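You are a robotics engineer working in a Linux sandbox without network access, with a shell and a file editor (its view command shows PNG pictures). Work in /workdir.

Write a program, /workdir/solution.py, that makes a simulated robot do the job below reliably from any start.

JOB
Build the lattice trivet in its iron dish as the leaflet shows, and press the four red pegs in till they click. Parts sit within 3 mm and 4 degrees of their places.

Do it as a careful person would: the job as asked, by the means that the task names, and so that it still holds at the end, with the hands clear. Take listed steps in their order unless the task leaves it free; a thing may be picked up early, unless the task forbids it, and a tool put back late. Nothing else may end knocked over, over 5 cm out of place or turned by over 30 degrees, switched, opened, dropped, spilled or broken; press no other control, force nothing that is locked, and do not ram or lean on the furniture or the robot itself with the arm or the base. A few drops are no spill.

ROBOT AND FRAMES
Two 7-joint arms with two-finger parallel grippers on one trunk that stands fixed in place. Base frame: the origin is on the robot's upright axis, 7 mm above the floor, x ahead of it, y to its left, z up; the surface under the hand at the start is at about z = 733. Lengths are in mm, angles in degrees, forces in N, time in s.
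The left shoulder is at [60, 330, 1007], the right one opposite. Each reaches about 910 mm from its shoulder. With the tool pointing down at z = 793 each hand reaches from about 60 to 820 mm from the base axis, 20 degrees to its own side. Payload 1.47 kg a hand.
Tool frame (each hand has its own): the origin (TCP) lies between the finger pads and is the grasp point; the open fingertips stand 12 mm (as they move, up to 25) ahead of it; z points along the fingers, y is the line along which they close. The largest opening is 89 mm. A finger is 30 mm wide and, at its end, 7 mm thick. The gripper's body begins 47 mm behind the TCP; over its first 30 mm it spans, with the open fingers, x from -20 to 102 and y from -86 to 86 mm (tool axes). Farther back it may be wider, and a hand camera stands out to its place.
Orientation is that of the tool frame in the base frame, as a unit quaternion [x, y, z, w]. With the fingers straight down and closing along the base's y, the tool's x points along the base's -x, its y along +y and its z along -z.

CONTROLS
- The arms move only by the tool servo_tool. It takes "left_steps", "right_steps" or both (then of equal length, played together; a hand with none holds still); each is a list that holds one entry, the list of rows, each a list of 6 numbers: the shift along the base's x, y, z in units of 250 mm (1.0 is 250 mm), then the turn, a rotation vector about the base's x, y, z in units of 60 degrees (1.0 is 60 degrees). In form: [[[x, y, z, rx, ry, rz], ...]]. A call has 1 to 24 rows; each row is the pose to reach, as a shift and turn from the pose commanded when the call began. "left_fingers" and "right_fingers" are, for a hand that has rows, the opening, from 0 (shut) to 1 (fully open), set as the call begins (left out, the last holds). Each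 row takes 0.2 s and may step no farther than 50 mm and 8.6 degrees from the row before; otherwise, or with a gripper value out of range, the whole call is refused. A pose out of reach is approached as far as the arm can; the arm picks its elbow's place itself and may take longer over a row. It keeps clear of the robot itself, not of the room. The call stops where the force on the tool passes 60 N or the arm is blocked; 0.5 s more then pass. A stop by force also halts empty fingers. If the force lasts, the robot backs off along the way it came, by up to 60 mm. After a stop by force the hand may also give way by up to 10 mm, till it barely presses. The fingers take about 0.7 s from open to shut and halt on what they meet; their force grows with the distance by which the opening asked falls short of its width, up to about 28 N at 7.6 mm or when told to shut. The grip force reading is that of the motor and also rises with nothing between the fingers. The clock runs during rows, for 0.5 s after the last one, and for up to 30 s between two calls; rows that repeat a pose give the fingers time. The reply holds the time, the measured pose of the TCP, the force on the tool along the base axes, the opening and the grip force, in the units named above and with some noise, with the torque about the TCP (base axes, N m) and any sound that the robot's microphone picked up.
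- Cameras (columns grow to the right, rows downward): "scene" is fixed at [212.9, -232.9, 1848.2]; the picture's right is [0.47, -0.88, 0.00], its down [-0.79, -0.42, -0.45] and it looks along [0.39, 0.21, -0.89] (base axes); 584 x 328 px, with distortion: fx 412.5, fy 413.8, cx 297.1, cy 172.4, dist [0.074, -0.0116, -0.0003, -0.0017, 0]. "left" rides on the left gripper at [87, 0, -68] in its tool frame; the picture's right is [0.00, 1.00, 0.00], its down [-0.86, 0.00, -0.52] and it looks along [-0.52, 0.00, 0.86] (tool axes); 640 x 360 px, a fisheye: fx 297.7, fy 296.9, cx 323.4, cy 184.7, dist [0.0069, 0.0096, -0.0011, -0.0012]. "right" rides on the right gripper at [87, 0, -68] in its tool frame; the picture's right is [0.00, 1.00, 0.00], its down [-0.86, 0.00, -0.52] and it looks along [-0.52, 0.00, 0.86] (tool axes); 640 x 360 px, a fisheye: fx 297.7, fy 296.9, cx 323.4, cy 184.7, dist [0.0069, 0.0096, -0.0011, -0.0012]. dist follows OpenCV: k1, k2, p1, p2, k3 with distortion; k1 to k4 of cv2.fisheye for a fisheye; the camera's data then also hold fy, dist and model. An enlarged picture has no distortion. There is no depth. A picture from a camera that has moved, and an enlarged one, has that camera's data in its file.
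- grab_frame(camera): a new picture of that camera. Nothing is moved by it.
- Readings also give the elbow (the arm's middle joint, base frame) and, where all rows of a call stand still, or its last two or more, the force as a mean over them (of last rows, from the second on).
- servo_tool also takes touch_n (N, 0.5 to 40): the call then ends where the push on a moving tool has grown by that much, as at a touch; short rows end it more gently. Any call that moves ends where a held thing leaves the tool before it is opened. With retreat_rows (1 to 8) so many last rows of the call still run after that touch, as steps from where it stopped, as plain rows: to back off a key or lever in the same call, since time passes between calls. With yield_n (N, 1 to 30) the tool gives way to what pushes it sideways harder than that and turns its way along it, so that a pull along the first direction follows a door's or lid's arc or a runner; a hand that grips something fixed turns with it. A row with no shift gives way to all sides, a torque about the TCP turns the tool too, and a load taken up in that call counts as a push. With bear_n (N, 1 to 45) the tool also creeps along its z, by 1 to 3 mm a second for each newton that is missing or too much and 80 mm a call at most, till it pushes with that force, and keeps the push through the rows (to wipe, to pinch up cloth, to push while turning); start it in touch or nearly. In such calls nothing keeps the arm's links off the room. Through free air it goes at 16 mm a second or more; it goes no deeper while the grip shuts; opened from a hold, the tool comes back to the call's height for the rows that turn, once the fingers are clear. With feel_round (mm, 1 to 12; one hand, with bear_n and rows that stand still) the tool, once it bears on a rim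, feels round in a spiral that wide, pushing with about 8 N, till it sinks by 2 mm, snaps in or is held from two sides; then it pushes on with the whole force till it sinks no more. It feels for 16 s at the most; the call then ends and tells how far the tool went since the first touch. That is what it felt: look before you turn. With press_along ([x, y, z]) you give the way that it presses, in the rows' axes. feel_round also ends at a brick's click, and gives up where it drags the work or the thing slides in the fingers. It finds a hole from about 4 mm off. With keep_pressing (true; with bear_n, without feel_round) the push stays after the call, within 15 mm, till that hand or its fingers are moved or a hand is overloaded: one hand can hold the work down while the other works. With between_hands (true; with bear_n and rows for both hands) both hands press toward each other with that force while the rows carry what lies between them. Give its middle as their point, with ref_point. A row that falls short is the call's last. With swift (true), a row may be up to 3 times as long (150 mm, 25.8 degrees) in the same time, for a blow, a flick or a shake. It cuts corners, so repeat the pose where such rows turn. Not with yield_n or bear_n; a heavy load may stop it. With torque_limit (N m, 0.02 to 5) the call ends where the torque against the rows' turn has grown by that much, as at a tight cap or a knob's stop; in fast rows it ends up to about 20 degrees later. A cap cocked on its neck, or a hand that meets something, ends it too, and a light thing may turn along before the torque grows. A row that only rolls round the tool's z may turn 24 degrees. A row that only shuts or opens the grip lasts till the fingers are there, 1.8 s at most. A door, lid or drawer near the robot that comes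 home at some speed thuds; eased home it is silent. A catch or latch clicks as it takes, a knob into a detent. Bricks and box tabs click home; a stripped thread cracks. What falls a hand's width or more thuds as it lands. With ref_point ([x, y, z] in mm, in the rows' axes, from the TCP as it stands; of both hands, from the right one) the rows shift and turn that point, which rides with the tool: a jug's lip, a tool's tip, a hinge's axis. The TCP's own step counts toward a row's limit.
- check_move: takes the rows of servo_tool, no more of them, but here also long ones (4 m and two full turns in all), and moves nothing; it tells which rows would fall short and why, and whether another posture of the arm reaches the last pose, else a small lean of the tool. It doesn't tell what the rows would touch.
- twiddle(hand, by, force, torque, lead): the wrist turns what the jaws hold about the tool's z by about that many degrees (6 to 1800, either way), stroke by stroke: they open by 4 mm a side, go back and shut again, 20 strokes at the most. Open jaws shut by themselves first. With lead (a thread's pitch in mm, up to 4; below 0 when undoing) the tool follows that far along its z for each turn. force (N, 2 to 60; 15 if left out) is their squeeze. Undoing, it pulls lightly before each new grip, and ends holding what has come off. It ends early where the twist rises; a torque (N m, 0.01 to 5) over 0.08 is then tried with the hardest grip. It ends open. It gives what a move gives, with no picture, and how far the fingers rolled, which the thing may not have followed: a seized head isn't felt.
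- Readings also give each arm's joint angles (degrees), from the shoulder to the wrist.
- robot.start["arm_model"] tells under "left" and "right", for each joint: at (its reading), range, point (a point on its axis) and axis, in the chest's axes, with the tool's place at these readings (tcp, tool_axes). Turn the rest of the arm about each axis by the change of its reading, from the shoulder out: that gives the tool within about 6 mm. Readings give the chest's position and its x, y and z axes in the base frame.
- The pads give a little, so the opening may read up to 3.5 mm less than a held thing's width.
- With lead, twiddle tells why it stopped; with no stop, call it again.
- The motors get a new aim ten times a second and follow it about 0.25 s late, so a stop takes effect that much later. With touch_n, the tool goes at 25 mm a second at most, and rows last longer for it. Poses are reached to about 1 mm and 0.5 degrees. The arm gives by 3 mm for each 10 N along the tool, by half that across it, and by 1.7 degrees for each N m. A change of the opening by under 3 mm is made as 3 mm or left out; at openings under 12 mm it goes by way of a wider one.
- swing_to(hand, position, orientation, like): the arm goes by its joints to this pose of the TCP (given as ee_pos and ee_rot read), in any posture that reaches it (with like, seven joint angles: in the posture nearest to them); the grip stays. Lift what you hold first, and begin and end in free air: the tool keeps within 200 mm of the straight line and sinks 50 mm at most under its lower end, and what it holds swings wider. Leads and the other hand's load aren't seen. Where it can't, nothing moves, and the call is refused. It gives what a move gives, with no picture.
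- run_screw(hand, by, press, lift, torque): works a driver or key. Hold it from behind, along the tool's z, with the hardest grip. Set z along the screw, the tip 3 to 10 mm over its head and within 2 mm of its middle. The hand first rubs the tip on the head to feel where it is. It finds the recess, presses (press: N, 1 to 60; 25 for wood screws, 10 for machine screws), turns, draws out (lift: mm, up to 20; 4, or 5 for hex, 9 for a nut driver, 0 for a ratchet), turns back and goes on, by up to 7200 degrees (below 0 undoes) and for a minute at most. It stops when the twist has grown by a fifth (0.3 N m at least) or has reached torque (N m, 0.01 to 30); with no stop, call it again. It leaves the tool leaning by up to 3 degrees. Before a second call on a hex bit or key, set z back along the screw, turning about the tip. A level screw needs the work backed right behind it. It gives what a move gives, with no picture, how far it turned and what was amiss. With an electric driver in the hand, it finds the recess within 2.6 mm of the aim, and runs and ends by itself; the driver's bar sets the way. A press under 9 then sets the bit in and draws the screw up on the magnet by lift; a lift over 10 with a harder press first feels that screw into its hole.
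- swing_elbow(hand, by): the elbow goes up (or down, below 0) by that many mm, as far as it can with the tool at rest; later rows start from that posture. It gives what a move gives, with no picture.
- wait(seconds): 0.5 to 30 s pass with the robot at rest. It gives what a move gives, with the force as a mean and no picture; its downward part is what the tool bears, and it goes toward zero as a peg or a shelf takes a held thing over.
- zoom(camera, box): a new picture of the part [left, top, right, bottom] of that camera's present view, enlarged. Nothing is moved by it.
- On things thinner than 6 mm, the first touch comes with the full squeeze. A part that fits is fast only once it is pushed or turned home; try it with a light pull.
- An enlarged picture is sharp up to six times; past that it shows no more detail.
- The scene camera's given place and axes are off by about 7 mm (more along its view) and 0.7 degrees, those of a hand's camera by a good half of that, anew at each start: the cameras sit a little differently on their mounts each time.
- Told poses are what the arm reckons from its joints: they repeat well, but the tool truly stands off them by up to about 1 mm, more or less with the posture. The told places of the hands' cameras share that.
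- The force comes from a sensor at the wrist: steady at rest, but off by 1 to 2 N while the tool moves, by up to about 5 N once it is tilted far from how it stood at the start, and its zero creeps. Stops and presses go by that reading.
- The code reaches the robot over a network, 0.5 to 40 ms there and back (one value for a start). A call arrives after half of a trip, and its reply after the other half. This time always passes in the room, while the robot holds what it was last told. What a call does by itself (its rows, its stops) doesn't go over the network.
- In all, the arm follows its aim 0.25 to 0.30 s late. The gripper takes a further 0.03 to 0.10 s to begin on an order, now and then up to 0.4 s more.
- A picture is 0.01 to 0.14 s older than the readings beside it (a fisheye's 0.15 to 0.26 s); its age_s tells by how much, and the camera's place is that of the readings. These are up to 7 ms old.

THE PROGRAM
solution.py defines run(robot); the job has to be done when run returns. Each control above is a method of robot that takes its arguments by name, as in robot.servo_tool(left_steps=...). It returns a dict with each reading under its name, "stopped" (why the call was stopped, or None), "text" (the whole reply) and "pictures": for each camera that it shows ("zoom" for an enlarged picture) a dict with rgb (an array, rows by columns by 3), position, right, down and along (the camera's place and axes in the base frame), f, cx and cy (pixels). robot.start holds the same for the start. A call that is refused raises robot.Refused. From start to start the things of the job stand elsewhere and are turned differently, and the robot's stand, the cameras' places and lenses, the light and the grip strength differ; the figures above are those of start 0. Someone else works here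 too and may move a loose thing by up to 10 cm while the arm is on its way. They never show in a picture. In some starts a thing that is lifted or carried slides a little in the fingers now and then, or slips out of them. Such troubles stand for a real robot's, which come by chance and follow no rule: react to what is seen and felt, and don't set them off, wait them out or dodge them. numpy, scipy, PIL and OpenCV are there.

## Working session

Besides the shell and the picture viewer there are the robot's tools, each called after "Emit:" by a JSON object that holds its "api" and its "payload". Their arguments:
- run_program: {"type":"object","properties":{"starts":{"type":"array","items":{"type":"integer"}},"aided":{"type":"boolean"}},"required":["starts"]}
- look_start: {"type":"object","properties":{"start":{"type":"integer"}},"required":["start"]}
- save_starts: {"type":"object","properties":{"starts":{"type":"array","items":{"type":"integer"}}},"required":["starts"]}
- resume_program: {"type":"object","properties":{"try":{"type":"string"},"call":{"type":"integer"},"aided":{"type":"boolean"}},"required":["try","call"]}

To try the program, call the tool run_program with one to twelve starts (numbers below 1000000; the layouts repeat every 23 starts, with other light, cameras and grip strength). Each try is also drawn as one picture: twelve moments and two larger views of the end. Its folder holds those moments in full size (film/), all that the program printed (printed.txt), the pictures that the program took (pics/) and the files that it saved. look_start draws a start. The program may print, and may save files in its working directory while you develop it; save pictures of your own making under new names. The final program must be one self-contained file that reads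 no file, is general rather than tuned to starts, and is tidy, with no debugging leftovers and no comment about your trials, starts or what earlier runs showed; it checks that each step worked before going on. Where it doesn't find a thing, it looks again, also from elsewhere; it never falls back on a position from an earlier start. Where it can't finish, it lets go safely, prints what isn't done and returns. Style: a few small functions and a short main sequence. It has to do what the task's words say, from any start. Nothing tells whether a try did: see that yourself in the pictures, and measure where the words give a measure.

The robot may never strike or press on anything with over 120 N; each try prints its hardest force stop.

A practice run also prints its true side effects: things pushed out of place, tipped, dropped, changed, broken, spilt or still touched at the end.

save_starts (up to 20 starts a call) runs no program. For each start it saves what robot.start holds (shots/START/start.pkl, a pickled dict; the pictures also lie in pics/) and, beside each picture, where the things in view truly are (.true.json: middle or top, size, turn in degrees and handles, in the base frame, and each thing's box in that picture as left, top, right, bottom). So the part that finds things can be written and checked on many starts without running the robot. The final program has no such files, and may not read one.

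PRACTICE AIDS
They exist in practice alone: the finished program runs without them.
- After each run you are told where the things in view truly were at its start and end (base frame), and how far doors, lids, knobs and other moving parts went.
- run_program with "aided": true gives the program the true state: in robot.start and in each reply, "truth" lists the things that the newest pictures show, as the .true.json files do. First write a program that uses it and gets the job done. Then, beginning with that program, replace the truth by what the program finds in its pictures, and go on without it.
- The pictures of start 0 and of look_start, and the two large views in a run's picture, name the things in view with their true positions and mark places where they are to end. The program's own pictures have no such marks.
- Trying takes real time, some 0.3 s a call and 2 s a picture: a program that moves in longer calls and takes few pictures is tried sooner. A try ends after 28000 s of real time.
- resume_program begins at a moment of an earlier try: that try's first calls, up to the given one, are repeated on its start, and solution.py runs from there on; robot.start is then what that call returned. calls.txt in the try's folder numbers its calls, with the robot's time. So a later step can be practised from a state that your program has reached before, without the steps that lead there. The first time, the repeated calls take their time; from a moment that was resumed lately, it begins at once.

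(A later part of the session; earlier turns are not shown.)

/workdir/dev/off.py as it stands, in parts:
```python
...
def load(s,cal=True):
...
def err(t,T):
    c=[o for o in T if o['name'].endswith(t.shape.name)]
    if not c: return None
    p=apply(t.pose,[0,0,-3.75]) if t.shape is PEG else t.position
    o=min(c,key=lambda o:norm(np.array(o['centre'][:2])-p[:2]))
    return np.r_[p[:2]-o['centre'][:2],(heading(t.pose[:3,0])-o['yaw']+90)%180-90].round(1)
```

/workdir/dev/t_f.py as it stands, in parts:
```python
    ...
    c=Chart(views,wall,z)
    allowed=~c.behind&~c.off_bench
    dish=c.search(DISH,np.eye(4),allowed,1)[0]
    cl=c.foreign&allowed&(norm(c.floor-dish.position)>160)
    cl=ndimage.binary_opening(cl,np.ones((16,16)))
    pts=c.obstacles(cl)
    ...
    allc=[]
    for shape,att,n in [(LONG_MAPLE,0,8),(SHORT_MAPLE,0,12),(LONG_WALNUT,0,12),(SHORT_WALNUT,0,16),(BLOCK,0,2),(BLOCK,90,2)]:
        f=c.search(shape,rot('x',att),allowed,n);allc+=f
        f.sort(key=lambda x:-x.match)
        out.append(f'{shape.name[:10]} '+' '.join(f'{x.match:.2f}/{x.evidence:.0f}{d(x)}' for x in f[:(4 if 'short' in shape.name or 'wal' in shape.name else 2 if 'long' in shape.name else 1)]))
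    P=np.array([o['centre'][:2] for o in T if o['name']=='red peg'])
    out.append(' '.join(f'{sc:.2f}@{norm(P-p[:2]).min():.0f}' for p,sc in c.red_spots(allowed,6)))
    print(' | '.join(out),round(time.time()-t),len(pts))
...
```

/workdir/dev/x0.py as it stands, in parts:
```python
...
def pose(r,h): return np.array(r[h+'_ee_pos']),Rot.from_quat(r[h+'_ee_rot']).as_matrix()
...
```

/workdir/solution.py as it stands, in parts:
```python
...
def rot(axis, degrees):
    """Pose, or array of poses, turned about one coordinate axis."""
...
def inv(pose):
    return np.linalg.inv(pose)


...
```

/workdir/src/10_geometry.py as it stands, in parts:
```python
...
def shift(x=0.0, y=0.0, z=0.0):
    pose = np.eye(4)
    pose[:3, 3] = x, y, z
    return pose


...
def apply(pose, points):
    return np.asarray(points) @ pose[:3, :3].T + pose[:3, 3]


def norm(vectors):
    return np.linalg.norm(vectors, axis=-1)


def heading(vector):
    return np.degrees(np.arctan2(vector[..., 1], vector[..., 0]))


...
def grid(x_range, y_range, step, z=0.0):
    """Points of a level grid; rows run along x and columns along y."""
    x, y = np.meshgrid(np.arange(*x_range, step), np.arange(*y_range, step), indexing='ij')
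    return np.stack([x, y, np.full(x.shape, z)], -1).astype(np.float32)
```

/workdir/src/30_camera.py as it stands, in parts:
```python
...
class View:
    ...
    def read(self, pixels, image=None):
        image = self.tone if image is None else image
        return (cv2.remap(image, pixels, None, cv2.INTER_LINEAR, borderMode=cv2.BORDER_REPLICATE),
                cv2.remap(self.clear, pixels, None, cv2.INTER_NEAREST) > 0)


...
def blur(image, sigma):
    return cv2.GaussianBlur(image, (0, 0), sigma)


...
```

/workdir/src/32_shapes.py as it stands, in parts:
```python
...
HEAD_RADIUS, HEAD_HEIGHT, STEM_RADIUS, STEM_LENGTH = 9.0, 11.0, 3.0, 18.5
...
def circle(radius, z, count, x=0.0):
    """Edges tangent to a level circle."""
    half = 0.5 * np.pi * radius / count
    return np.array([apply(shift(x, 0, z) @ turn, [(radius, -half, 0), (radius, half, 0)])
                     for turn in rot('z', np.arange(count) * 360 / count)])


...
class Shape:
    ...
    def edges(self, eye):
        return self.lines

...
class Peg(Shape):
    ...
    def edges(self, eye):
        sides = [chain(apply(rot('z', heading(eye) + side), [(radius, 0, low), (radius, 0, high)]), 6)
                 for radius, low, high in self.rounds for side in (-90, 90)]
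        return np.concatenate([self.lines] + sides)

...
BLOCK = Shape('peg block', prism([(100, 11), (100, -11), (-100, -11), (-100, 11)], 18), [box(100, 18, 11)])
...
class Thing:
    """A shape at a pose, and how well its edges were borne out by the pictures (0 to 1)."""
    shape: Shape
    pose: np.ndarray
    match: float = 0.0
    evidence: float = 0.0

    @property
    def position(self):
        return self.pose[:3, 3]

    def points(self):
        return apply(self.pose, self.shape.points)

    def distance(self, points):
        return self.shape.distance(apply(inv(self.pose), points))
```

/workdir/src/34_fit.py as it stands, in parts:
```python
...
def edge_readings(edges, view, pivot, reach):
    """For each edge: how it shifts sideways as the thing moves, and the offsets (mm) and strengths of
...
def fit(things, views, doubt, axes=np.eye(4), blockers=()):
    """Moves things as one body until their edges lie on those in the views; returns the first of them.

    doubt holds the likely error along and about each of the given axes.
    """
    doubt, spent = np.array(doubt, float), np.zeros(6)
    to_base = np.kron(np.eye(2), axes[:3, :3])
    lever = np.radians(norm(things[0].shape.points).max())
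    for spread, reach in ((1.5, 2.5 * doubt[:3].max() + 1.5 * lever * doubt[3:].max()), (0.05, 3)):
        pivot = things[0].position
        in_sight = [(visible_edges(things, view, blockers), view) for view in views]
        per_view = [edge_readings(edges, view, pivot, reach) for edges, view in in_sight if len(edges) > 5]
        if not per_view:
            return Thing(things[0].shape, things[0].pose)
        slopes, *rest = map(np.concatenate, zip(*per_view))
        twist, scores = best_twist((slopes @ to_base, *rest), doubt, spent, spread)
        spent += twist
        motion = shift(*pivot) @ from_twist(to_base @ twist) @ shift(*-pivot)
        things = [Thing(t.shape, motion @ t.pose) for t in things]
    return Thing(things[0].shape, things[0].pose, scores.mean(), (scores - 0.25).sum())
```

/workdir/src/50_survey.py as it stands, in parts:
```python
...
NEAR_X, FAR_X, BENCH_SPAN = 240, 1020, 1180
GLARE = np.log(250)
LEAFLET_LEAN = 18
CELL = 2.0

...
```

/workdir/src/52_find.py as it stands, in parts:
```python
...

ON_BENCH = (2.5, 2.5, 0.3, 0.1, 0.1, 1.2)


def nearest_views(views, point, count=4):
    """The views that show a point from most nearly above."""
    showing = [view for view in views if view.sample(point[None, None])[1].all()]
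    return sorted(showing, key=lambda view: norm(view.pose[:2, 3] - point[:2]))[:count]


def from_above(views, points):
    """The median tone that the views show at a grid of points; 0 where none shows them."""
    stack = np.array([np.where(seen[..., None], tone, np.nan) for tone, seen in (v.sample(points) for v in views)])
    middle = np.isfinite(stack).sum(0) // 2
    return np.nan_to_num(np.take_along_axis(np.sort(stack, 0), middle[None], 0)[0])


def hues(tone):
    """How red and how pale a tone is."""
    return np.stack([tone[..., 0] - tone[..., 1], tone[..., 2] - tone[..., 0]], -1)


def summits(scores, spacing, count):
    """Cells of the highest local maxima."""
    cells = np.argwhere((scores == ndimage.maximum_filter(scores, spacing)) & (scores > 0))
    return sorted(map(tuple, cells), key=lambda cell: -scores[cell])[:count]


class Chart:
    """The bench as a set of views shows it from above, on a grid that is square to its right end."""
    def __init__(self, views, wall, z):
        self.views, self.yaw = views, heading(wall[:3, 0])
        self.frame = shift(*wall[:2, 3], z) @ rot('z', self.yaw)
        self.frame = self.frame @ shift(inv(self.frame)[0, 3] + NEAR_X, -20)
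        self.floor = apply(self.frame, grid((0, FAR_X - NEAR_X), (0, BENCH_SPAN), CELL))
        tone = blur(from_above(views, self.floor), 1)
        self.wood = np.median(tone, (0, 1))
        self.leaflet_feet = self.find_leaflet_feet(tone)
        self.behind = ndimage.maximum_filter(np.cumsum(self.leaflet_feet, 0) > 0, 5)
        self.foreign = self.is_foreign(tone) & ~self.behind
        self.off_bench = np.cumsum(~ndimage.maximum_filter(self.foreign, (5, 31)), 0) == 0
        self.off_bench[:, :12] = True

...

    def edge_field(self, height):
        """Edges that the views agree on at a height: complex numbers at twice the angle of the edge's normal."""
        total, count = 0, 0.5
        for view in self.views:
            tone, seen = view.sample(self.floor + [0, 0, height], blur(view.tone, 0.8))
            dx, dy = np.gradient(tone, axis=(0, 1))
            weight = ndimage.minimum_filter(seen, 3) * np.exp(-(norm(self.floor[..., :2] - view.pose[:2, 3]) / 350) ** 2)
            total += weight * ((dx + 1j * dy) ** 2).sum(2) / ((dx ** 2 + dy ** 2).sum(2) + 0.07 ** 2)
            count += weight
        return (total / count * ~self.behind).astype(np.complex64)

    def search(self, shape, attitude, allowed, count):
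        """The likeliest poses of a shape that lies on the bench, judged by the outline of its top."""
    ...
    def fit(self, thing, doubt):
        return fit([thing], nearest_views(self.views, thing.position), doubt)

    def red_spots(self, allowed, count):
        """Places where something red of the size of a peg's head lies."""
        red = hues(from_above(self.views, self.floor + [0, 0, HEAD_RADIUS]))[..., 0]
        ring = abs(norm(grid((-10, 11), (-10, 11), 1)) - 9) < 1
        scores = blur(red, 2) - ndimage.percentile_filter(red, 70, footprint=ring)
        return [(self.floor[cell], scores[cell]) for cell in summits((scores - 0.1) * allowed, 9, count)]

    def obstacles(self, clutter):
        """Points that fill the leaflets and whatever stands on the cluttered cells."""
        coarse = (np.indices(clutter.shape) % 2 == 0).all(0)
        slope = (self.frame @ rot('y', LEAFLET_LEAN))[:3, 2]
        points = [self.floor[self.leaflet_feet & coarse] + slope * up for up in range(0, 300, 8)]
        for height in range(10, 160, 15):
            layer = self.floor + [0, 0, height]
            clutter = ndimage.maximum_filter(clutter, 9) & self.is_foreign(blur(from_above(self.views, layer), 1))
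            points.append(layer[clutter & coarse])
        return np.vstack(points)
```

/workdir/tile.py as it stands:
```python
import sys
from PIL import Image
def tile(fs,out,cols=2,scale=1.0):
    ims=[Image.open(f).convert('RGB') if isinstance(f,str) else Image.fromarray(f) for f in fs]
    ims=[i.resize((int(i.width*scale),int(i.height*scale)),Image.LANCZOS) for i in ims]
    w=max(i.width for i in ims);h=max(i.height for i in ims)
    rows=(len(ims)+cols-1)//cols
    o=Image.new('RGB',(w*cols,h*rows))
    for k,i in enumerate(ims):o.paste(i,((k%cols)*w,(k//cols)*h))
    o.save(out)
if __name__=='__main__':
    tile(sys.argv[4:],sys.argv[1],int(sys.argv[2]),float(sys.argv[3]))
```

View /workdir/pics/o.png

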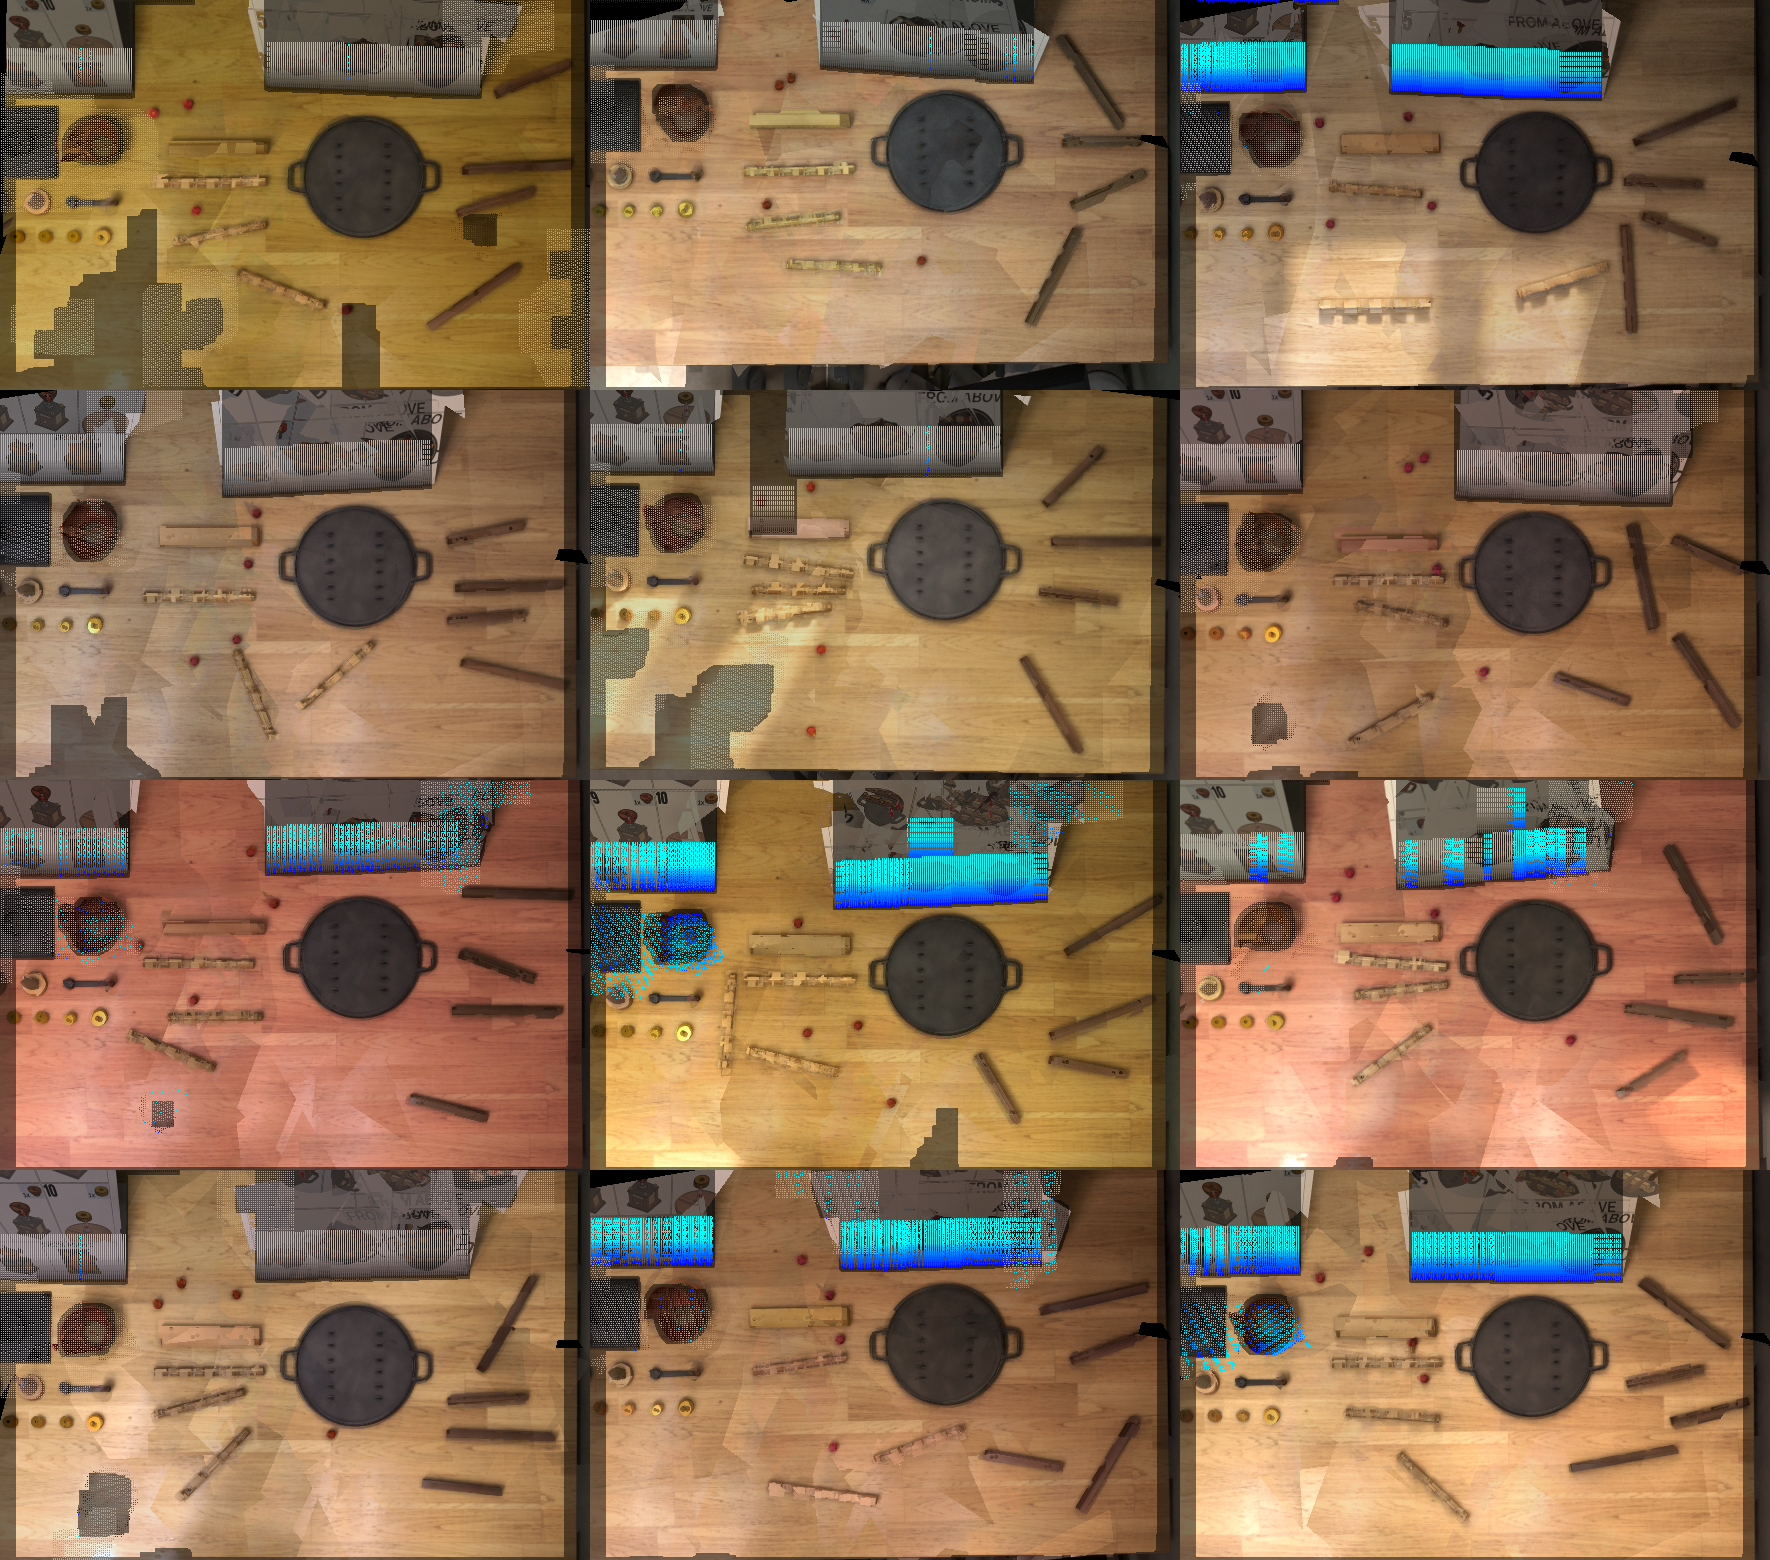

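```bash
cd /workdir && python - <<'E'
import re
p='src/52_find.py';s=open(p).read()
a=s.index("        tone = blur(from_above(views, self.floor), 1)\n");b=s.index("    def edge_field")
s=s[:a]+'''        self.wood = np.median(self.tone(0), (0, 1))
        self.leaflet_feet = self.find_leaflet_feet()
        self.open = ~ndimage.maximum_filter(np.cumsum(self.leaflet_feet, 0) > 0, 5)
        self.open[:, :12] = self.open[:30] = False

    def tone(self, height):
        return blur(from_above(self.views, self.floor + [0, 0, height]), 1)

    def find_leaflet_feet(self):
        """The straight lines at which the wood gives way to a broad sheet of paper."""
        tone = self.tone(0)
        paper = (hues(tone - self.wood)[..., 1] > 0.2) & (tone[..., 2] > self.wood[2] + 0.15) & (tone[..., 0] < GLARE)
        broad = np.roll(ndimage.uniform_filter(paper * 1.0, (30, 60)), -45, 0) > 0.12
        foot = np.roll(paper, -3, 0) & ~np.roll(paper, 2, 0) & broad & (abs(self.floor[..., 0] - 820) < 120)
        return ndimage.binary_opening(foot, np.ones((2, 40)))

    def clutter(self, dish):
        """Cells under broad things, other than the dish, that are darker than the wood and of another hue."""
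        tone = self.tone(CLUTTER_HEIGHT / 2) - self.wood
        odd = ndimage.binary_fill_holes((norm(hues(tone)) > 0.25) & (tone[..., 1] < -0.25))
        odd &= ndimage.minimum_filter(self.open, (1, 61)) & (norm(self.floor - dish.position) > 160)
        return ndimage.binary_opening(odd, np.ones((16, 16)))

    def obstacles(self, clutter):
        """Points that fill the leaflets and the clutter."""
        coarse = (np.indices(clutter.shape) % 3 == 0).all(0)
        slope = (self.frame @ rot('y', LEAFLET_LEAN))[:3, 2]
        return np.vstack([self.floor[self.leaflet_feet & coarse] + slope * up for up in range(0, 300, 8)]
                         + [self.floor[clutter & coarse] + [0, 0, up] for up in range(CLUTTER_HEIGHT, 0, -15)])

'''+s[b:]
s=s.replace("(total / count * ~self.behind)","(total / count)")
a=s.index("    def red_spots")
s=s[:a]+'''    def red_spots(self, allowed, count):
        """Places where something red of the size of a peg's head lies."""
        red = from_above(self.views, self.floor + [0, 0, HEAD_RADIUS]) @ np.float32([1, -1.5, 0.5])
        ring = abs(norm(grid((-10, 11), (-10, 11), 1)) - 9) < 1
        scores = blur(red, 2) - ndimage.percentile_filter(red, 70, footprint=ring)
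        return [(self.floor[cell], scores[cell]) for cell in summits((scores - 0.1) * allowed, 9, count)]

    def darkness(self, slat):
        """How much darker a slat is than what lies beside it, over most of its length."""
        end = slat.shape.length / 2 - 5
        lines = apply(shift(*slat.position) @ rot('z', heading(slat.pose[:3, 0])), grid((-end, end), (-24, 25), 8, 8))
        tone = from_above(nearest_views(self.views, slat.position), lines).mean(2)
        return np.percentile(np.maximum(tone[:, 0], tone[:, -1]) - tone[:, 3], 20)


'''
open(p,'w').write(s)
p='src/34_fit.py';s=open(p).read()
s=s.replace('''        per_view = [edge_readings(edges, view, pivot, reach) for edges, view in in_sight if len(edges) > 5]
        if not per_view:
            return Thing(things[0].shape, things[0].pose)
        slopes, *rest = map(np.concatenate, zip(*per_view))
''','''        in_sight = [(edges, view) for edges, view in in_sight if len(edges) > 5]
        if not in_sight:
            return Thing(things[0].shape, things[0].pose)
        slopes, *rest = map(np.concatenate, zip(*(edge_readings(*sight, pivot, reach) for sight in in_sight)))
''').replace('''    return Thing(things[0].shape, things[0].pose, scores.mean(), (scores - 0.25).sum())
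''','''    along = np.vstack([edges.mean(1) for edges, _ in in_sight]) @ things[0].pose[:3, 0]
    weakest = min(stretch.mean() for stretch in np.array_split(scores[along.argsort()], int(np.ptp(along) / 35) + 1))
    return Thing(things[0].shape, things[0].pose, (scores.mean() + weakest) / 2)
''')
open(p,'w').write(s)
p='src/32_shapes.py';s=open(p).read()
s=s.replace("    evidence: float = 0.0\n","")
open(p,'w').write(s)
p='src/50_survey.py';s=open(p).read()
s=s.replace("LEAFLET_LEAN = 18","LEAFLET_LEAN = 18\nCLUTTER_HEIGHT = 65")
open(p,'w').write(s)
p='dev/t_f.py';s=open(p).read()
s=s.replace("~c.behind&~c.off_bench","c.open.copy()").replace("cl=c.foreign&allowed&(norm(c.floor-dish.position)>160)\n    cl=ndimage.binary_opening(cl,np.ones((16,16)))","cl=c.clutter(dish)").replace("{x.evidence:.0f}","{c.darkness(x) if shape is not BLOCK else 0:.1f}")
open(p,'w').write(s)
E
cat > dev/par.sh <<'E'
export OMP_NUM_THREADS=1; python $1 pics/a.png 0 1 2 3 4 5 > /tmp/a.txt 2>&1 & python $1 pics/b.png 6 7 8 9 10 11 > /tmp/b.txt 2>&1; wait; cat /tmp/a.txt /tmp/b.txt; python tile.py pics/o.png 1 ${2:-1} pics/a.png pics/b.png
E
bash dev/par.sh dev/t_f.py 0.7
```

```text
== 0 | long maple 0.66/-0.4OK 0.56/-0.1x256 | short mapl 0.67/-0.2OK 0.65/-0.1OK 0.52/-0.4x104 0.39/-0.1x47 | long walnu 0.72/0.2OK 0.70/0.3OK 0.52/-0.4x574 0.43/0.2x41 | short waln 0.77/0.2OK 0.66/0.3OK 0.55/-0.1x447 0.50/-0.1x469 | peg block 0.33/0.0x588 | peg block 0.65/0.0OK | 1.12@1 1.02@0 0.92@3 0.90@2 0.31@647 0.29@519 10 11428
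== 1 | long maple 0.73/-0.2OK 0.49/-0.0x202 | short mapl 0.68/-0.0OK 0.66/-0.0OK 0.58/-0.2x103 0.40/-0.2x102 | long walnu 0.70/0.5OK 0.70/0.4OK 0.63/-0.2x540 0.47/-0.2x565 | short waln 0.64/0.4OK 0.64/0.4OK 0.52/-0.2x620 0.50/-0.2x572 | peg block 0.26/0.0x107 | peg block 0.71/0.0OK | 0.32@4 0.29@2 0.28@3 0.28@3 9 8365
== 2 | long maple 0.71/-0.0OK 0.54/0.1x224 | short mapl 0.74/0.1OK 0.61/-0.0OK 0.57/-0.0x224 0.41/-0.0x228 | long walnu 0.60/-0.0x504 0.58/0.4OK 0.49/-0.0x533 0.49/-0.0x483 | short waln 0.62/0.4OK 0.59/0.5OK 0.56/-0.0x239 0.55/-0.0x636 | peg block 0.74/0.0OK | peg block 0.36/0.0x317 | 0.83@1 0.79@1 0.77@1 0.75@1 0.18@99 0.15@154 9 8568
== 3 | long maple 0.72/-0.1OK 0.44/0.0x317 | short mapl 0.70/0.0OK 0.64/0.0OK 0.55/-0.1x224 0.35/-0.1x232 | long walnu 0.66/0.3OK 0.62/0.4OK 0.55/-0.2x612 0.46/-0.1x644 | short waln 0.61/0.4OK 0.59/0.3OK 0.48/-0.1x560 0.48/-0.1x541 | peg block 0.82/0.0OK | peg block 0.27/0.0x662 | 0.67@2 0.64@1 0.62@1 0.55@1 0.17@225 0.11@653 9 10187
== 4 | long maple 0.74/-0.1OK 0.54/-0.2x46 | short mapl 0.72/-0.2OK 0.69/-0.1OK 0.58/-0.1x47 0.38/-0.1x100 | long walnu 0.58/-0.1x566 0.57/0.5OK 0.53/-0.1x596 0.40/0.3x594 | short waln 0.61/0.3OK 0.58/0.3OK 0.49/-0.2x541 0.48/-0.2x573 | peg block 0.84/0.0OK | peg block 0.48/0.0x605 | 0.63@6 0.59@3 0.58@2 0.57@3 0.34@339 0.29@229 10 9518
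== 5 | long maple 0.63/-0.2OK 0.48/-0.0x278 | short mapl 0.67/-0.0OK 0.61/-0.0OK 0.50/-0.2x74 0.32/-0.2x73 | long walnu 0.75/0.3OK 0.63/0.4OK 0.56/-0.2x495 0.36/-0.2x473 | short waln 0.85/0.3OK 0.70/0.3OK 0.45/-0.2x431 0.44/0.5x137 | peg block 0.22/0.0x7 | peg block 0.58/0.0OK | 0.93@1 0.93@1 0.80@1 0.77@1 0.15@500 0.13@435 10 9924
== 6 | long maple 0.69/0.0OK 0.57/0.2x113 | short mapl 0.72/0.2OK 0.69/0.1OK 0.54/0.0x110 0.40/0.4x561 | long walnu 0.73/0.4OK 0.69/0.6OK 0.55/0.0x616 0.50/0.4x38 | short waln 0.81/0.5OK 0.72/0.5OK 0.50/0.0x560 0.50/0.2x509 | peg block 0.38/0.0x596 | peg block 0.71/0.0OK | 0.43@4 0.36@6 0.36@1 0.32@4 0.31@159 0.19@428 10 9801
== 7 | long maple 0.65/-0.3OK 0.53/-0.2x164 | short mapl 0.75/-0.0OK 0.75/-0.2OK 0.53/-0.3x163 0.40/-0.2x48 | long walnu 0.78/0.4OK 0.73/0.2OK 0.47/-0.2x631 0.46/-0.3x600 | short waln 0.80/0.3OK 0.74/0.3OK 0.60/-0.2x425 0.55/-0.2x396 | peg block 0.77/0.0OK | peg block 0.46/0.0x620 | 0.59@1 0.58@0 0.54@1 0.51@3 0.43@574 0.16@248 10 9354
== 8 | long maple 0.63/-0.2OK 0.43/-0.0x57 | short mapl 0.63/-0.0OK 0.56/-0.0OK 0.51/-0.2x56 0.33/0.2x560 | long walnu 0.76/0.5OK 0.68/0.2OK 0.41/-0.2x576 0.39/0.0x123 | short waln 0.74/0.3OK 0.59/0.3OK 0.45/0.3x89 0.44/0.2x102 | peg block 0.70/0.0OK | peg block 0.25/0.0x600 | 0.77@3 0.72@4 0.71@1 0.66@1 0.29@323 0.23@343 9 6246
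== 9 | long maple 0.63/0.1OK 0.46/0.2x66 | short mapl 0.66/0.2OK 0.60/0.3OK 0.50/0.1x65 0.35/0.5x580 | long walnu 0.79/0.5OK 0.73/0.7OK 0.53/0.4x39 0.36/0.2x77 | short waln 0.74/0.5OK 0.67/0.6OK 0.48/0.5x71 0.48/0.7x155 | peg block 0.72/0.0OK | peg block 0.18/0.0x594 | 0.51@5 0.49@4 0.49@1 0.49@5 0.30@569 0.16@197 9 10005
== 10 | long maple 0.65/-0.2OK 0.54/0.0x214 | short mapl 0.71/0.0OK 0.70/-0.0OK 0.53/-0.2x215 0.35/-0.1x47 | long walnu 0.72/0.4OK 0.63/0.4x4 0.48/-0.2x569 0.45/0.4x33 | short waln 0.76/0.3OK 0.73/0.3OK 0.57/0.5x100 0.53/0.0x197 | peg block 0.81/0.0OK | peg block 0.28/0.0x586 | 0.79@4 0.78@1 0.77@1 0.72@1 0.19@315 0.14@297 9 9453
== 11 | long maple 0.67/0.0OK 0.49/0.7x507 | short mapl 0.62/0.2OK 0.62/0.1OK 0.53/0.0x105 0.42/0.7x395 | long walnu 0.88/0.6OK 0.75/0.7OK 0.59/0.0x504 0.46/0.0x484 | short waln 0.73/0.6OK 0.72/0.5OK 0.55/0.7x201 0.53/0.6x125 | peg block 0.78/0.0OK | peg block 0.32/0.0x590 | 0.71@11 0.69@2 0.63@3 0.60@1 0.12@190 9 9981
```

View /workdir/pics/o.png

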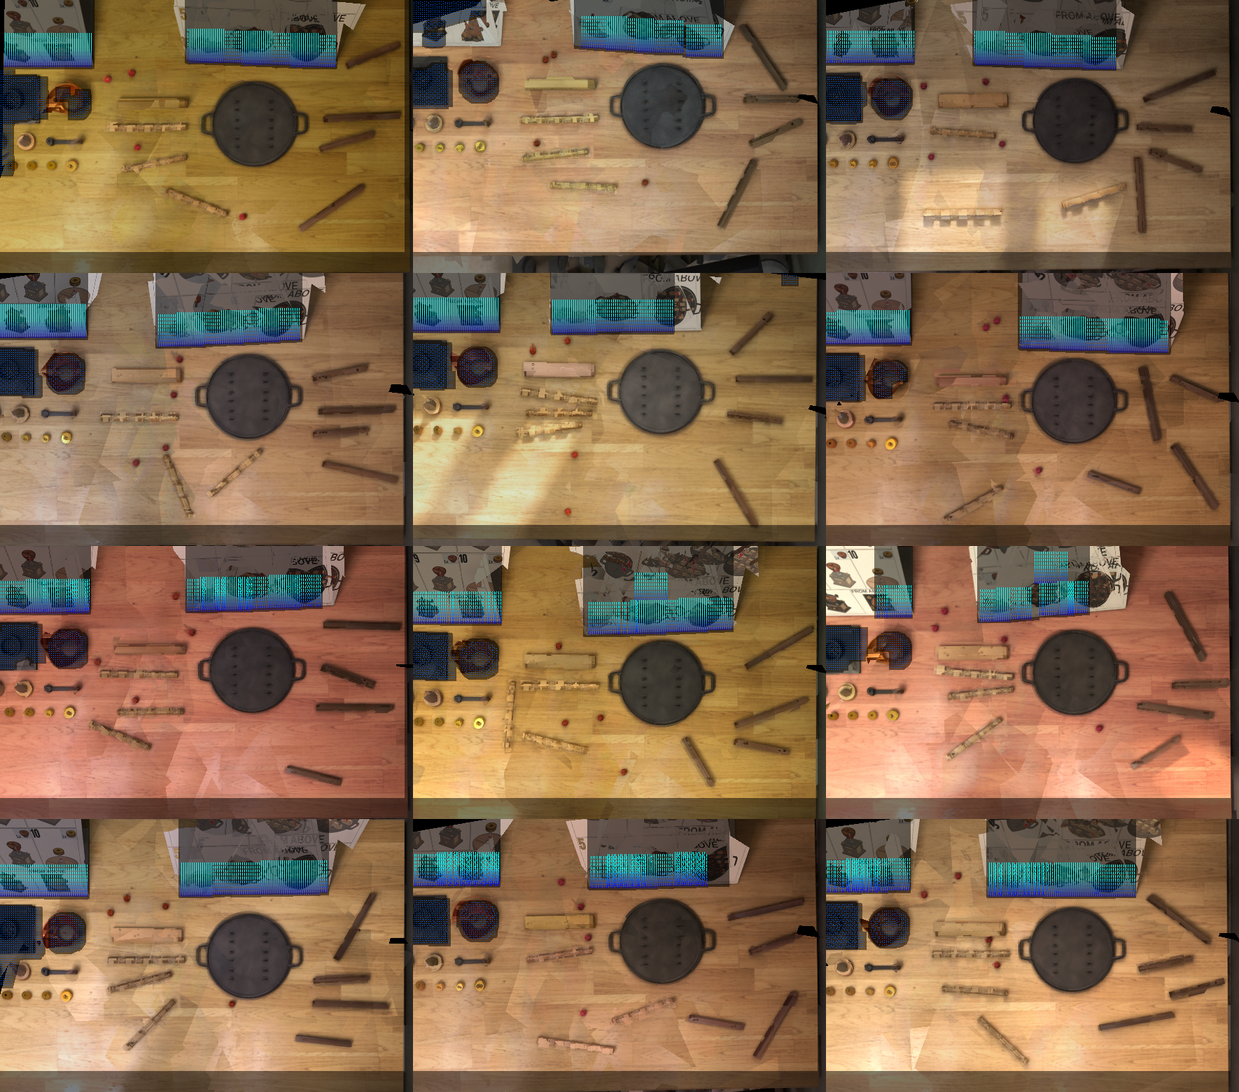

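```bash
cd /workdir && python - <<'E'
p='src/52_find.py';s=open(p).read()
a=s.index("        tone = self.tone(0)\n");b=s.index("    def clutter")
s=s[:a]+'''        tone = self.tone(0) - self.wood
        pale = hues(tone)[..., 1]
        paper = (pale > 0.2) & (tone[..., 2] > 0.15)
        sheet = ndimage.uniform_filter(1.0 * (paper | (tone[..., 1] < -0.4)), 21) > 0.4
        foot = (np.roll(pale, -3, 0) - np.roll(pale, 2, 0) > 0.16) & np.roll(paper, -3, 0) & np.roll(sheet, -34, 0)
        return ndimage.binary_opening(foot & (self.floor[..., 0] > 700), np.ones((2, 40)))

'''+s[b:]
a=s.index("    def red_spots")
s=s[:a]+'''    def pegs(self, allowed, count):
        """Pegs at the places where something red of the size of a head lies, the likeliest first."""
        red = from_above(self.views, self.floor + [0, 0, HEAD_RADIUS]) @ PEG_RED
        ring = abs(norm(grid((-10, 11), (-10, 11), 1)) - 9) < 1
        redness = blur(red, 2) - ndimage.percentile_filter(red, 70, footprint=ring)
        found = {peg_at(self.floor[cell], nearest_views(self.views, self.floor[cell])): redness[cell]
                 for cell in summits((redness - 0.18) * allowed, 9, count)}
        self.dbg=found
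        return sorted(found, key=lambda peg: -found[peg] * peg.match)

    def dark_strips(self):
        grey = self.tone(SLAT_HEIGHT).mean(2)
        return ndimage.maximum_filter(ndimage.minimum_filter(ndimage.black_tophat(grey, 21) > 0.15, 4), 11)

    def covers(self, mask, thing):
        cells = apply(inv(self.frame), thing.points())[:, :2] / CELL
        return ndimage.map_coordinates(mask, cells.T, order=0).mean() > 0.85


def peg_at(spot, views):
    """The peg whose head rests on a spot, standing on that head or lying on its side."""
    poses = [shift(z=HEAD_HEIGHT) @ rot('x', 180)]
    poses += list(rot('z', np.arange(0, 360, 30)) @ shift(-HEAD_HEIGHT / 2, 0, HEAD_RADIUS) @ rot('y', 90))
    fits = [fit([Thing(PEG, shift(*spot) @ pose)], views, (2.5, 2.5, 0.3, 0.1, 0.1, 10)) for pose in poses]
    return max(fits, key=lambda peg: peg.match)


'''
s=s.replace("ON_BENCH = (2.5, 2.5, 0.3, 0.1, 0.1, 1.2)\n","ON_BENCH = (2.5, 2.5, 0.3, 0.1, 0.1, 1.2)\nPEG_RED = np.float32([1, -1.25, 0.25])\n")
open(p,'w').write(s)
p='src/50_survey.py';s=open(p).read()
s=s.replace("GLARE = np.log(250)\n","")
open(p,'w').write(s)
p='dev/t_f.py';s=open(p).read()
s=s.replace("f=c.search(shape,rot('x',att),allowed,n);allc+=f","m=c.dark_strips() if 'wal' in shape.name else allowed|True\n        f=[x for x in c.search(shape,rot('x',att),allowed&m,n) if c.covers(m,x)]").replace("/{c.darkness(x) if shape is not BLOCK else 0:.1f}","")
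s=s.replace("f'{sc:.2f}@{norm(P-p[:2]).min():.0f}' for p,sc in c.red_spots(allowed,6)","f'{c.dbg[p]:.2f}*{p.match:.2f}{\"S\" if p.pose[2,2]<-.9 else \"L\"}@{norm(err(p,T)[:2]):.0f}' for p in c.pegs(allowed,6)")
s=s.replace("[(LONG_MAPLE,0,8),(SHORT_MAPLE,0,12),(LONG_WALNUT,0,12),(SHORT_WALNUT,0,16),(BLOCK,0,2),(BLOCK,90,2)]","[(LONG_WALNUT,0,12),(SHORT_WALNUT,0,16)]")
open(p,'w').write(s)
E
bash dev/par.sh dev/t_f.py 0.5
```

```text
== 0 | long walnu 0.72OK 0.70OK 0.43x41 0.34x194 | short waln 0.66OK 0.47x69 0.45x192 0.44x113 | 0.99*0.74S@0 0.91*0.74S@0 0.83*0.80S@1 0.81*0.76S@0 0.31*0.44L@185 0.20*0.48L@649 7 13062
== 1 | long walnu 0.70OK 0.70OK 0.57x551 0.36x131 | short waln 0.64OK 0.64OK 0.52x620 0.49x202 | 0.33*0.79S@1 0.36*0.74S@1 0.35*0.71S@1 0.33*0.70S@1 7 10053
== 2 | long walnu 0.60x504 0.58OK 0.43OK 0.40x511 | short waln 0.62OK 0.59OK 0.55x636 0.52x592 | 0.72*0.85S@0 0.75*0.81S@0 0.69*0.79S@0 0.68*0.78S@1 8 7922
== 3 | long walnu 0.66OK 0.62OK 0.54x612 0.54x636 | short waln 0.61OK 0.59OK 0.48x541 0.47x588 | 0.62*0.81S@1 0.60*0.83S@0 0.59*0.82S@1 0.52*0.84S@0 8 9997
== 4 | long walnu 0.58x566 0.57OK 0.40x594 0.39x548 | short waln 0.61OK 0.58OK 0.49x541 0.48x573 | 0.64*0.78S@1 0.62*0.76S@1 0.61*0.74S@1 0.60*0.71S@1 0.29*0.34L@224 8 10810
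== 5 | long walnu 0.88x161 0.75OK 0.63OK 0.56x495 | short waln 0.85OK 0.70OK 0.45x431 0.44x137 | 0.80*0.74S@1 0.80*0.74S@1 0.70*0.78S@0 0.67*0.77S@0 0.21*0.42S@504 8 10494
== 6 | long walnu 0.73OK 0.69OK 0.50x38 0.35x107 | short waln 0.81OK 0.72OK 0.50x560 0.50x509 | 0.44*0.82S@1 0.38*0.78S@1 0.36*0.80S@1 0.34*0.79S@1 0.30*0.37L@148 0.24*0.43S@319 8 9649
== 7 | long walnu 0.78OK 0.73OK 0.33x606 0.25x18 | short waln 0.80OK 0.74OK 0.55x396 0.55x432 | 0.56*0.85S@1 0.57*0.80S@0 0.53*0.85S@1 0.54*0.82S@1 0.41*0.43L@575 8 10874
== 8 | long walnu 0.76OK 0.68OK 0.40x576 0.39x560 | short waln 0.74OK 0.59OK 0.46x170 0.45x89 | 0.63*0.80S@1 0.68*0.72S@1 0.63*0.76S@1 0.58*0.81S@1 0.23*0.45L@186 0.22*0.45S@182 8 8640
== 9 | long walnu 0.79OK 0.73OK 0.53x39 0.24x20 | short waln 0.74OK 0.67OK 0.48x71 0.48x155 | 0.53*0.80S@1 0.53*0.79S@1 0.56*0.73S@2 0.53*0.75S@1 0.31*0.36L@556 8 11411
== 10 | long walnu 0.72OK 0.63x4 0.45x33 0.32x154 | short waln 0.76OK 0.73OK 0.57x100 0.51x99 | 0.69*0.82S@0 0.69*0.81S@1 0.68*0.81S@0 0.64*0.80S@0 0.20*0.35L@308 8 9187
== 11 | long walnu 0.88OK 0.75OK 0.59x504 0.40x204 | short waln 0.73OK 0.72OK 0.55x201 0.53x125 | 0.66*0.76S@1 0.66*0.72L@0 0.60*0.79S@0 0.58*0.77S@0 0.19*0.38L@205 8 8005
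```

View /workdir/pics/o.png

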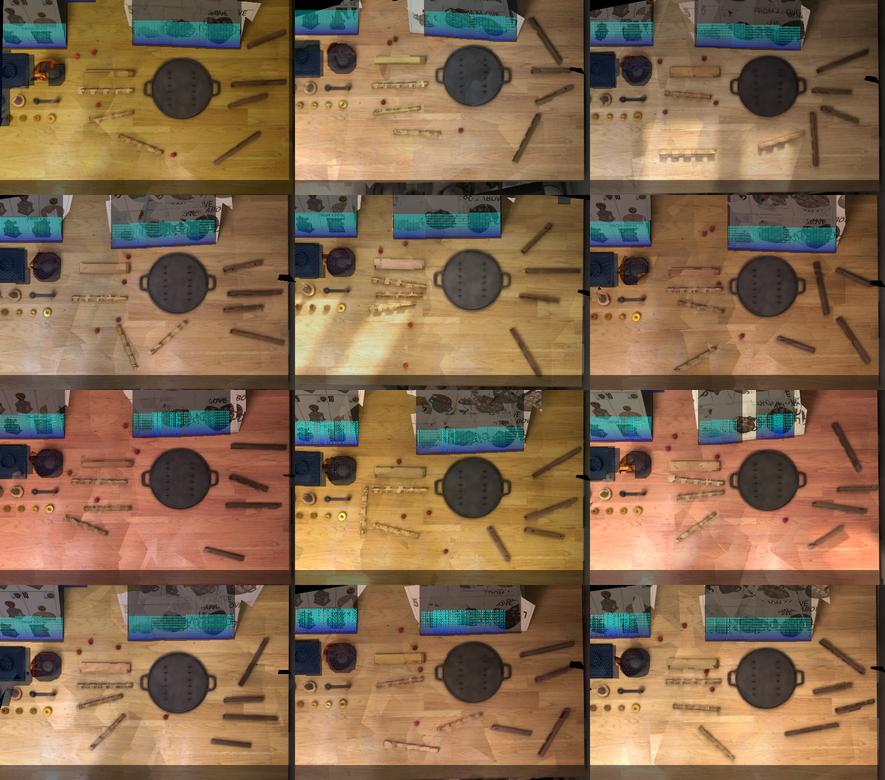

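```bash
cd /workdir && python - <<'E'
p='src/52_find.py';s=open(p).read()
a=s.index("        sheet = ndimage");b=s.index("    def clutter")
s=s[:a]+'''        sheet = np.roll(paper | (tone[..., 1] < -0.4), -32, 0)
        steps = (np.roll(pale, -3, 0) - np.roll(pale, 2, 0) > 0.16) & np.roll(paper, -3, 0) & (self.floor[..., 0] > 700)
        lines, _ = ndimage.label(ndimage.binary_opening(steps, np.ones((1, 20))))
        return np.isin(lines, [line for line, (_, across) in enumerate(ndimage.find_objects(lines), 1)
                               if across.stop - across.start > 45 and sheet[lines == line].mean() > 0.6])

'''+s[b:]
a=s.index("    def pegs");b=s.index("def peg_at")
s=s[:a]+'''    def pegs(self, allowed):
        """Pegs at the places where something red of the size of a head lies."""
        red = from_above(self.views, self.floor + [0, 0, HEAD_RADIUS]) @ PEG_RED
        ring = abs(norm(grid((-10, 11), (-10, 11), 1)) - 9) < 1
        redness = blur(red, 2) - ndimage.percentile_filter(red, 70, footprint=ring)
        spots = [self.floor[cell] for cell in summits((redness - 0.15) * allowed, 9, 8)]
        return [peg_at(spot, nearest_views(self.views, spot)) for spot in spots]

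    def cells(self, thing):
        """Index of the cells that a thing covers."""
        cells = (apply(inv(self.frame), thing.points())[:, :2] / CELL).round().astype(int)
        return tuple(cells.clip(0, np.array(self.open.shape) - 1).T)

    def claim(self, candidates, wanted, allowed):
        """The best candidates, one for each wanted shape, that do not overlap; their cells are struck from allowed."""
        wanted, found = list(wanted), []
        for thing in sorted(candidates, key=lambda thing: -thing.match):
            if thing.match > LEAST_MATCH and thing.shape in wanted and allowed[self.cells(thing)].mean() > 0.8:
                wanted.remove(thing.shape)
                found.append(thing)
                covered = np.zeros_like(allowed)
                covered[self.cells(thing)] = True
                allowed &= ~ndimage.maximum_filter(covered, 3)
        return found

    def loose_things(self, wanted, allowed):
        """The peg block and those of the wanted parts that lie on the allowed cells."""
        found = []
        for kinds, rolls in (((BLOCK,), (0, 90)), ((LONG_MAPLE, SHORT_MAPLE), (0,)), ((LONG_WALNUT, SHORT_WALNUT), (0,))):
            candidates = [thing for shape in kinds for roll in rolls if shape in wanted
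                          for thing in self.search(shape, rot('x', roll), allowed, 4 if shape is BLOCK else 12)]
            found += self.claim(candidates, wanted, allowed)
        return found + self.claim(self.pegs(allowed), wanted, allowed)


'''+s[b:]
s=s.replace("PEG_RED =","LEAST_MATCH = 0.42\nPEG_RED =",1)
open(p,'w').write(s)
E
cat > dev/t_f.py <<'E'
exec(open('/workdir/dev/off.py').read())
ims=[]
for s in map(int,sys.argv[2:]):
    views,T,z,wall=load(s);t=time.time()
    c=Chart(views,wall,z)
    allowed=c.open.copy()
    dish=c.search(DISH,np.eye(4),allowed,1)[0]
    cl=c.clutter(dish)
    pts=c.obstacles(cl)
    allowed&=~ndimage.maximum_filter(cl,7)&(norm(c.floor-dish.position)>122)
    F=c.loose_things([BLOCK]+[x for x,_ in LEAFLET],allowed)
    def d(x):
        e=err(x,T)
        if e is not None and x.shape is PEG: e=e[:2]
        return '?' if e is None else ('' if abs(e).max()<2.5 else f'x{norm(e[:2]):.0f}')
    print(s,len(F),' '.join(f'{"".join(w[0] for w in x.shape.name.split()[:2])}{x.match:.2f}{d(x)}' for x in F),round(time.time()-t))
    im=(np.exp(from_above(views,c.floor))-12).clip(0,255).astype(np.uint8)
    im[~allowed]//=2
    q=apply(inv(c.frame),pts)
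    for x,y,h in q[np.argsort(q[:,2])]:
        cv2.circle(im,(int(y/2),int(x/2)),0,(0,min(255,int(h*1.6)),255),-1)
    ims.append(im[::-1,::-1])
tile(ims,sys.argv[1],3)
E
bash dev/par.sh dev/t_f.py 0.5
```

```text
0 12 pb0.65 sm0.67 lm0.66 sm0.65 sw0.77 lw0.72 lw0.70 sw0.66 rp0.80 rp0.76 rp0.74 rp0.74 12
1 12 pb0.71 lm0.73 sm0.68 sm0.66 lw0.70 lw0.70 sw0.64 sw0.64 rp0.79 rp0.74 rp0.71 rp0.70 11
2 12 pb0.74 sm0.74 lm0.71 sm0.61 sw0.62 sw0.59 lw0.58 lw0.43 rp0.85 rp0.81 rp0.79 rp0.78 11
3 12 pb0.82 lm0.72 sm0.70 sm0.64 lw0.66 lw0.62 sw0.61 sw0.59 rp0.84 rp0.83 rp0.82 rp0.81 10
4 12 pb0.84 lm0.74 sm0.72 sm0.69 sw0.61 sw0.58 lw0.57 lw0.54x23 rp0.78 rp0.76 rp0.74 rp0.71 11
5 12 pb0.58 sm0.67 lm0.63 sm0.61 lw0.88x161 lw0.75 sw0.70 sw0.44x137 rp0.78 rp0.77 rp0.74 rp0.74 11
6 12 pb0.71 sm0.72 sm0.69 lm0.69 sw0.81 lw0.73 sw0.72 lw0.69 rp0.82 rp0.80 rp0.79 rp0.78 13
7 12 pb0.77 sm0.75 sm0.75 lm0.65 sw0.80 lw0.78 sw0.74 lw0.73 rp0.85 rp0.85 rp0.82 rp0.80 11
8 12 pb0.70 sm0.63 lm0.63 sm0.56 lw0.76 sw0.74 lw0.68 sw0.59 rp0.81 rp0.80 rp0.76 rp0.72 12
9 12 pb0.72 sm0.66 lm0.63 sm0.60 lw0.79 sw0.74 lw0.73 sw0.67 rp0.80 rp0.79 rp0.75 rp0.73 11
10 12 pb0.81 sm0.71 sm0.70 lm0.65 sw0.76 sw0.73 lw0.72 lw0.63x4 rp0.82 rp0.81 rp0.81 rp0.80 11
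11 12 pb0.78 lm0.67 sm0.62 sm0.62 lw0.88 lw0.75 sw0.73 sw0.72 rp0.79 rp0.77 rp0.76 rp0.72 11
```

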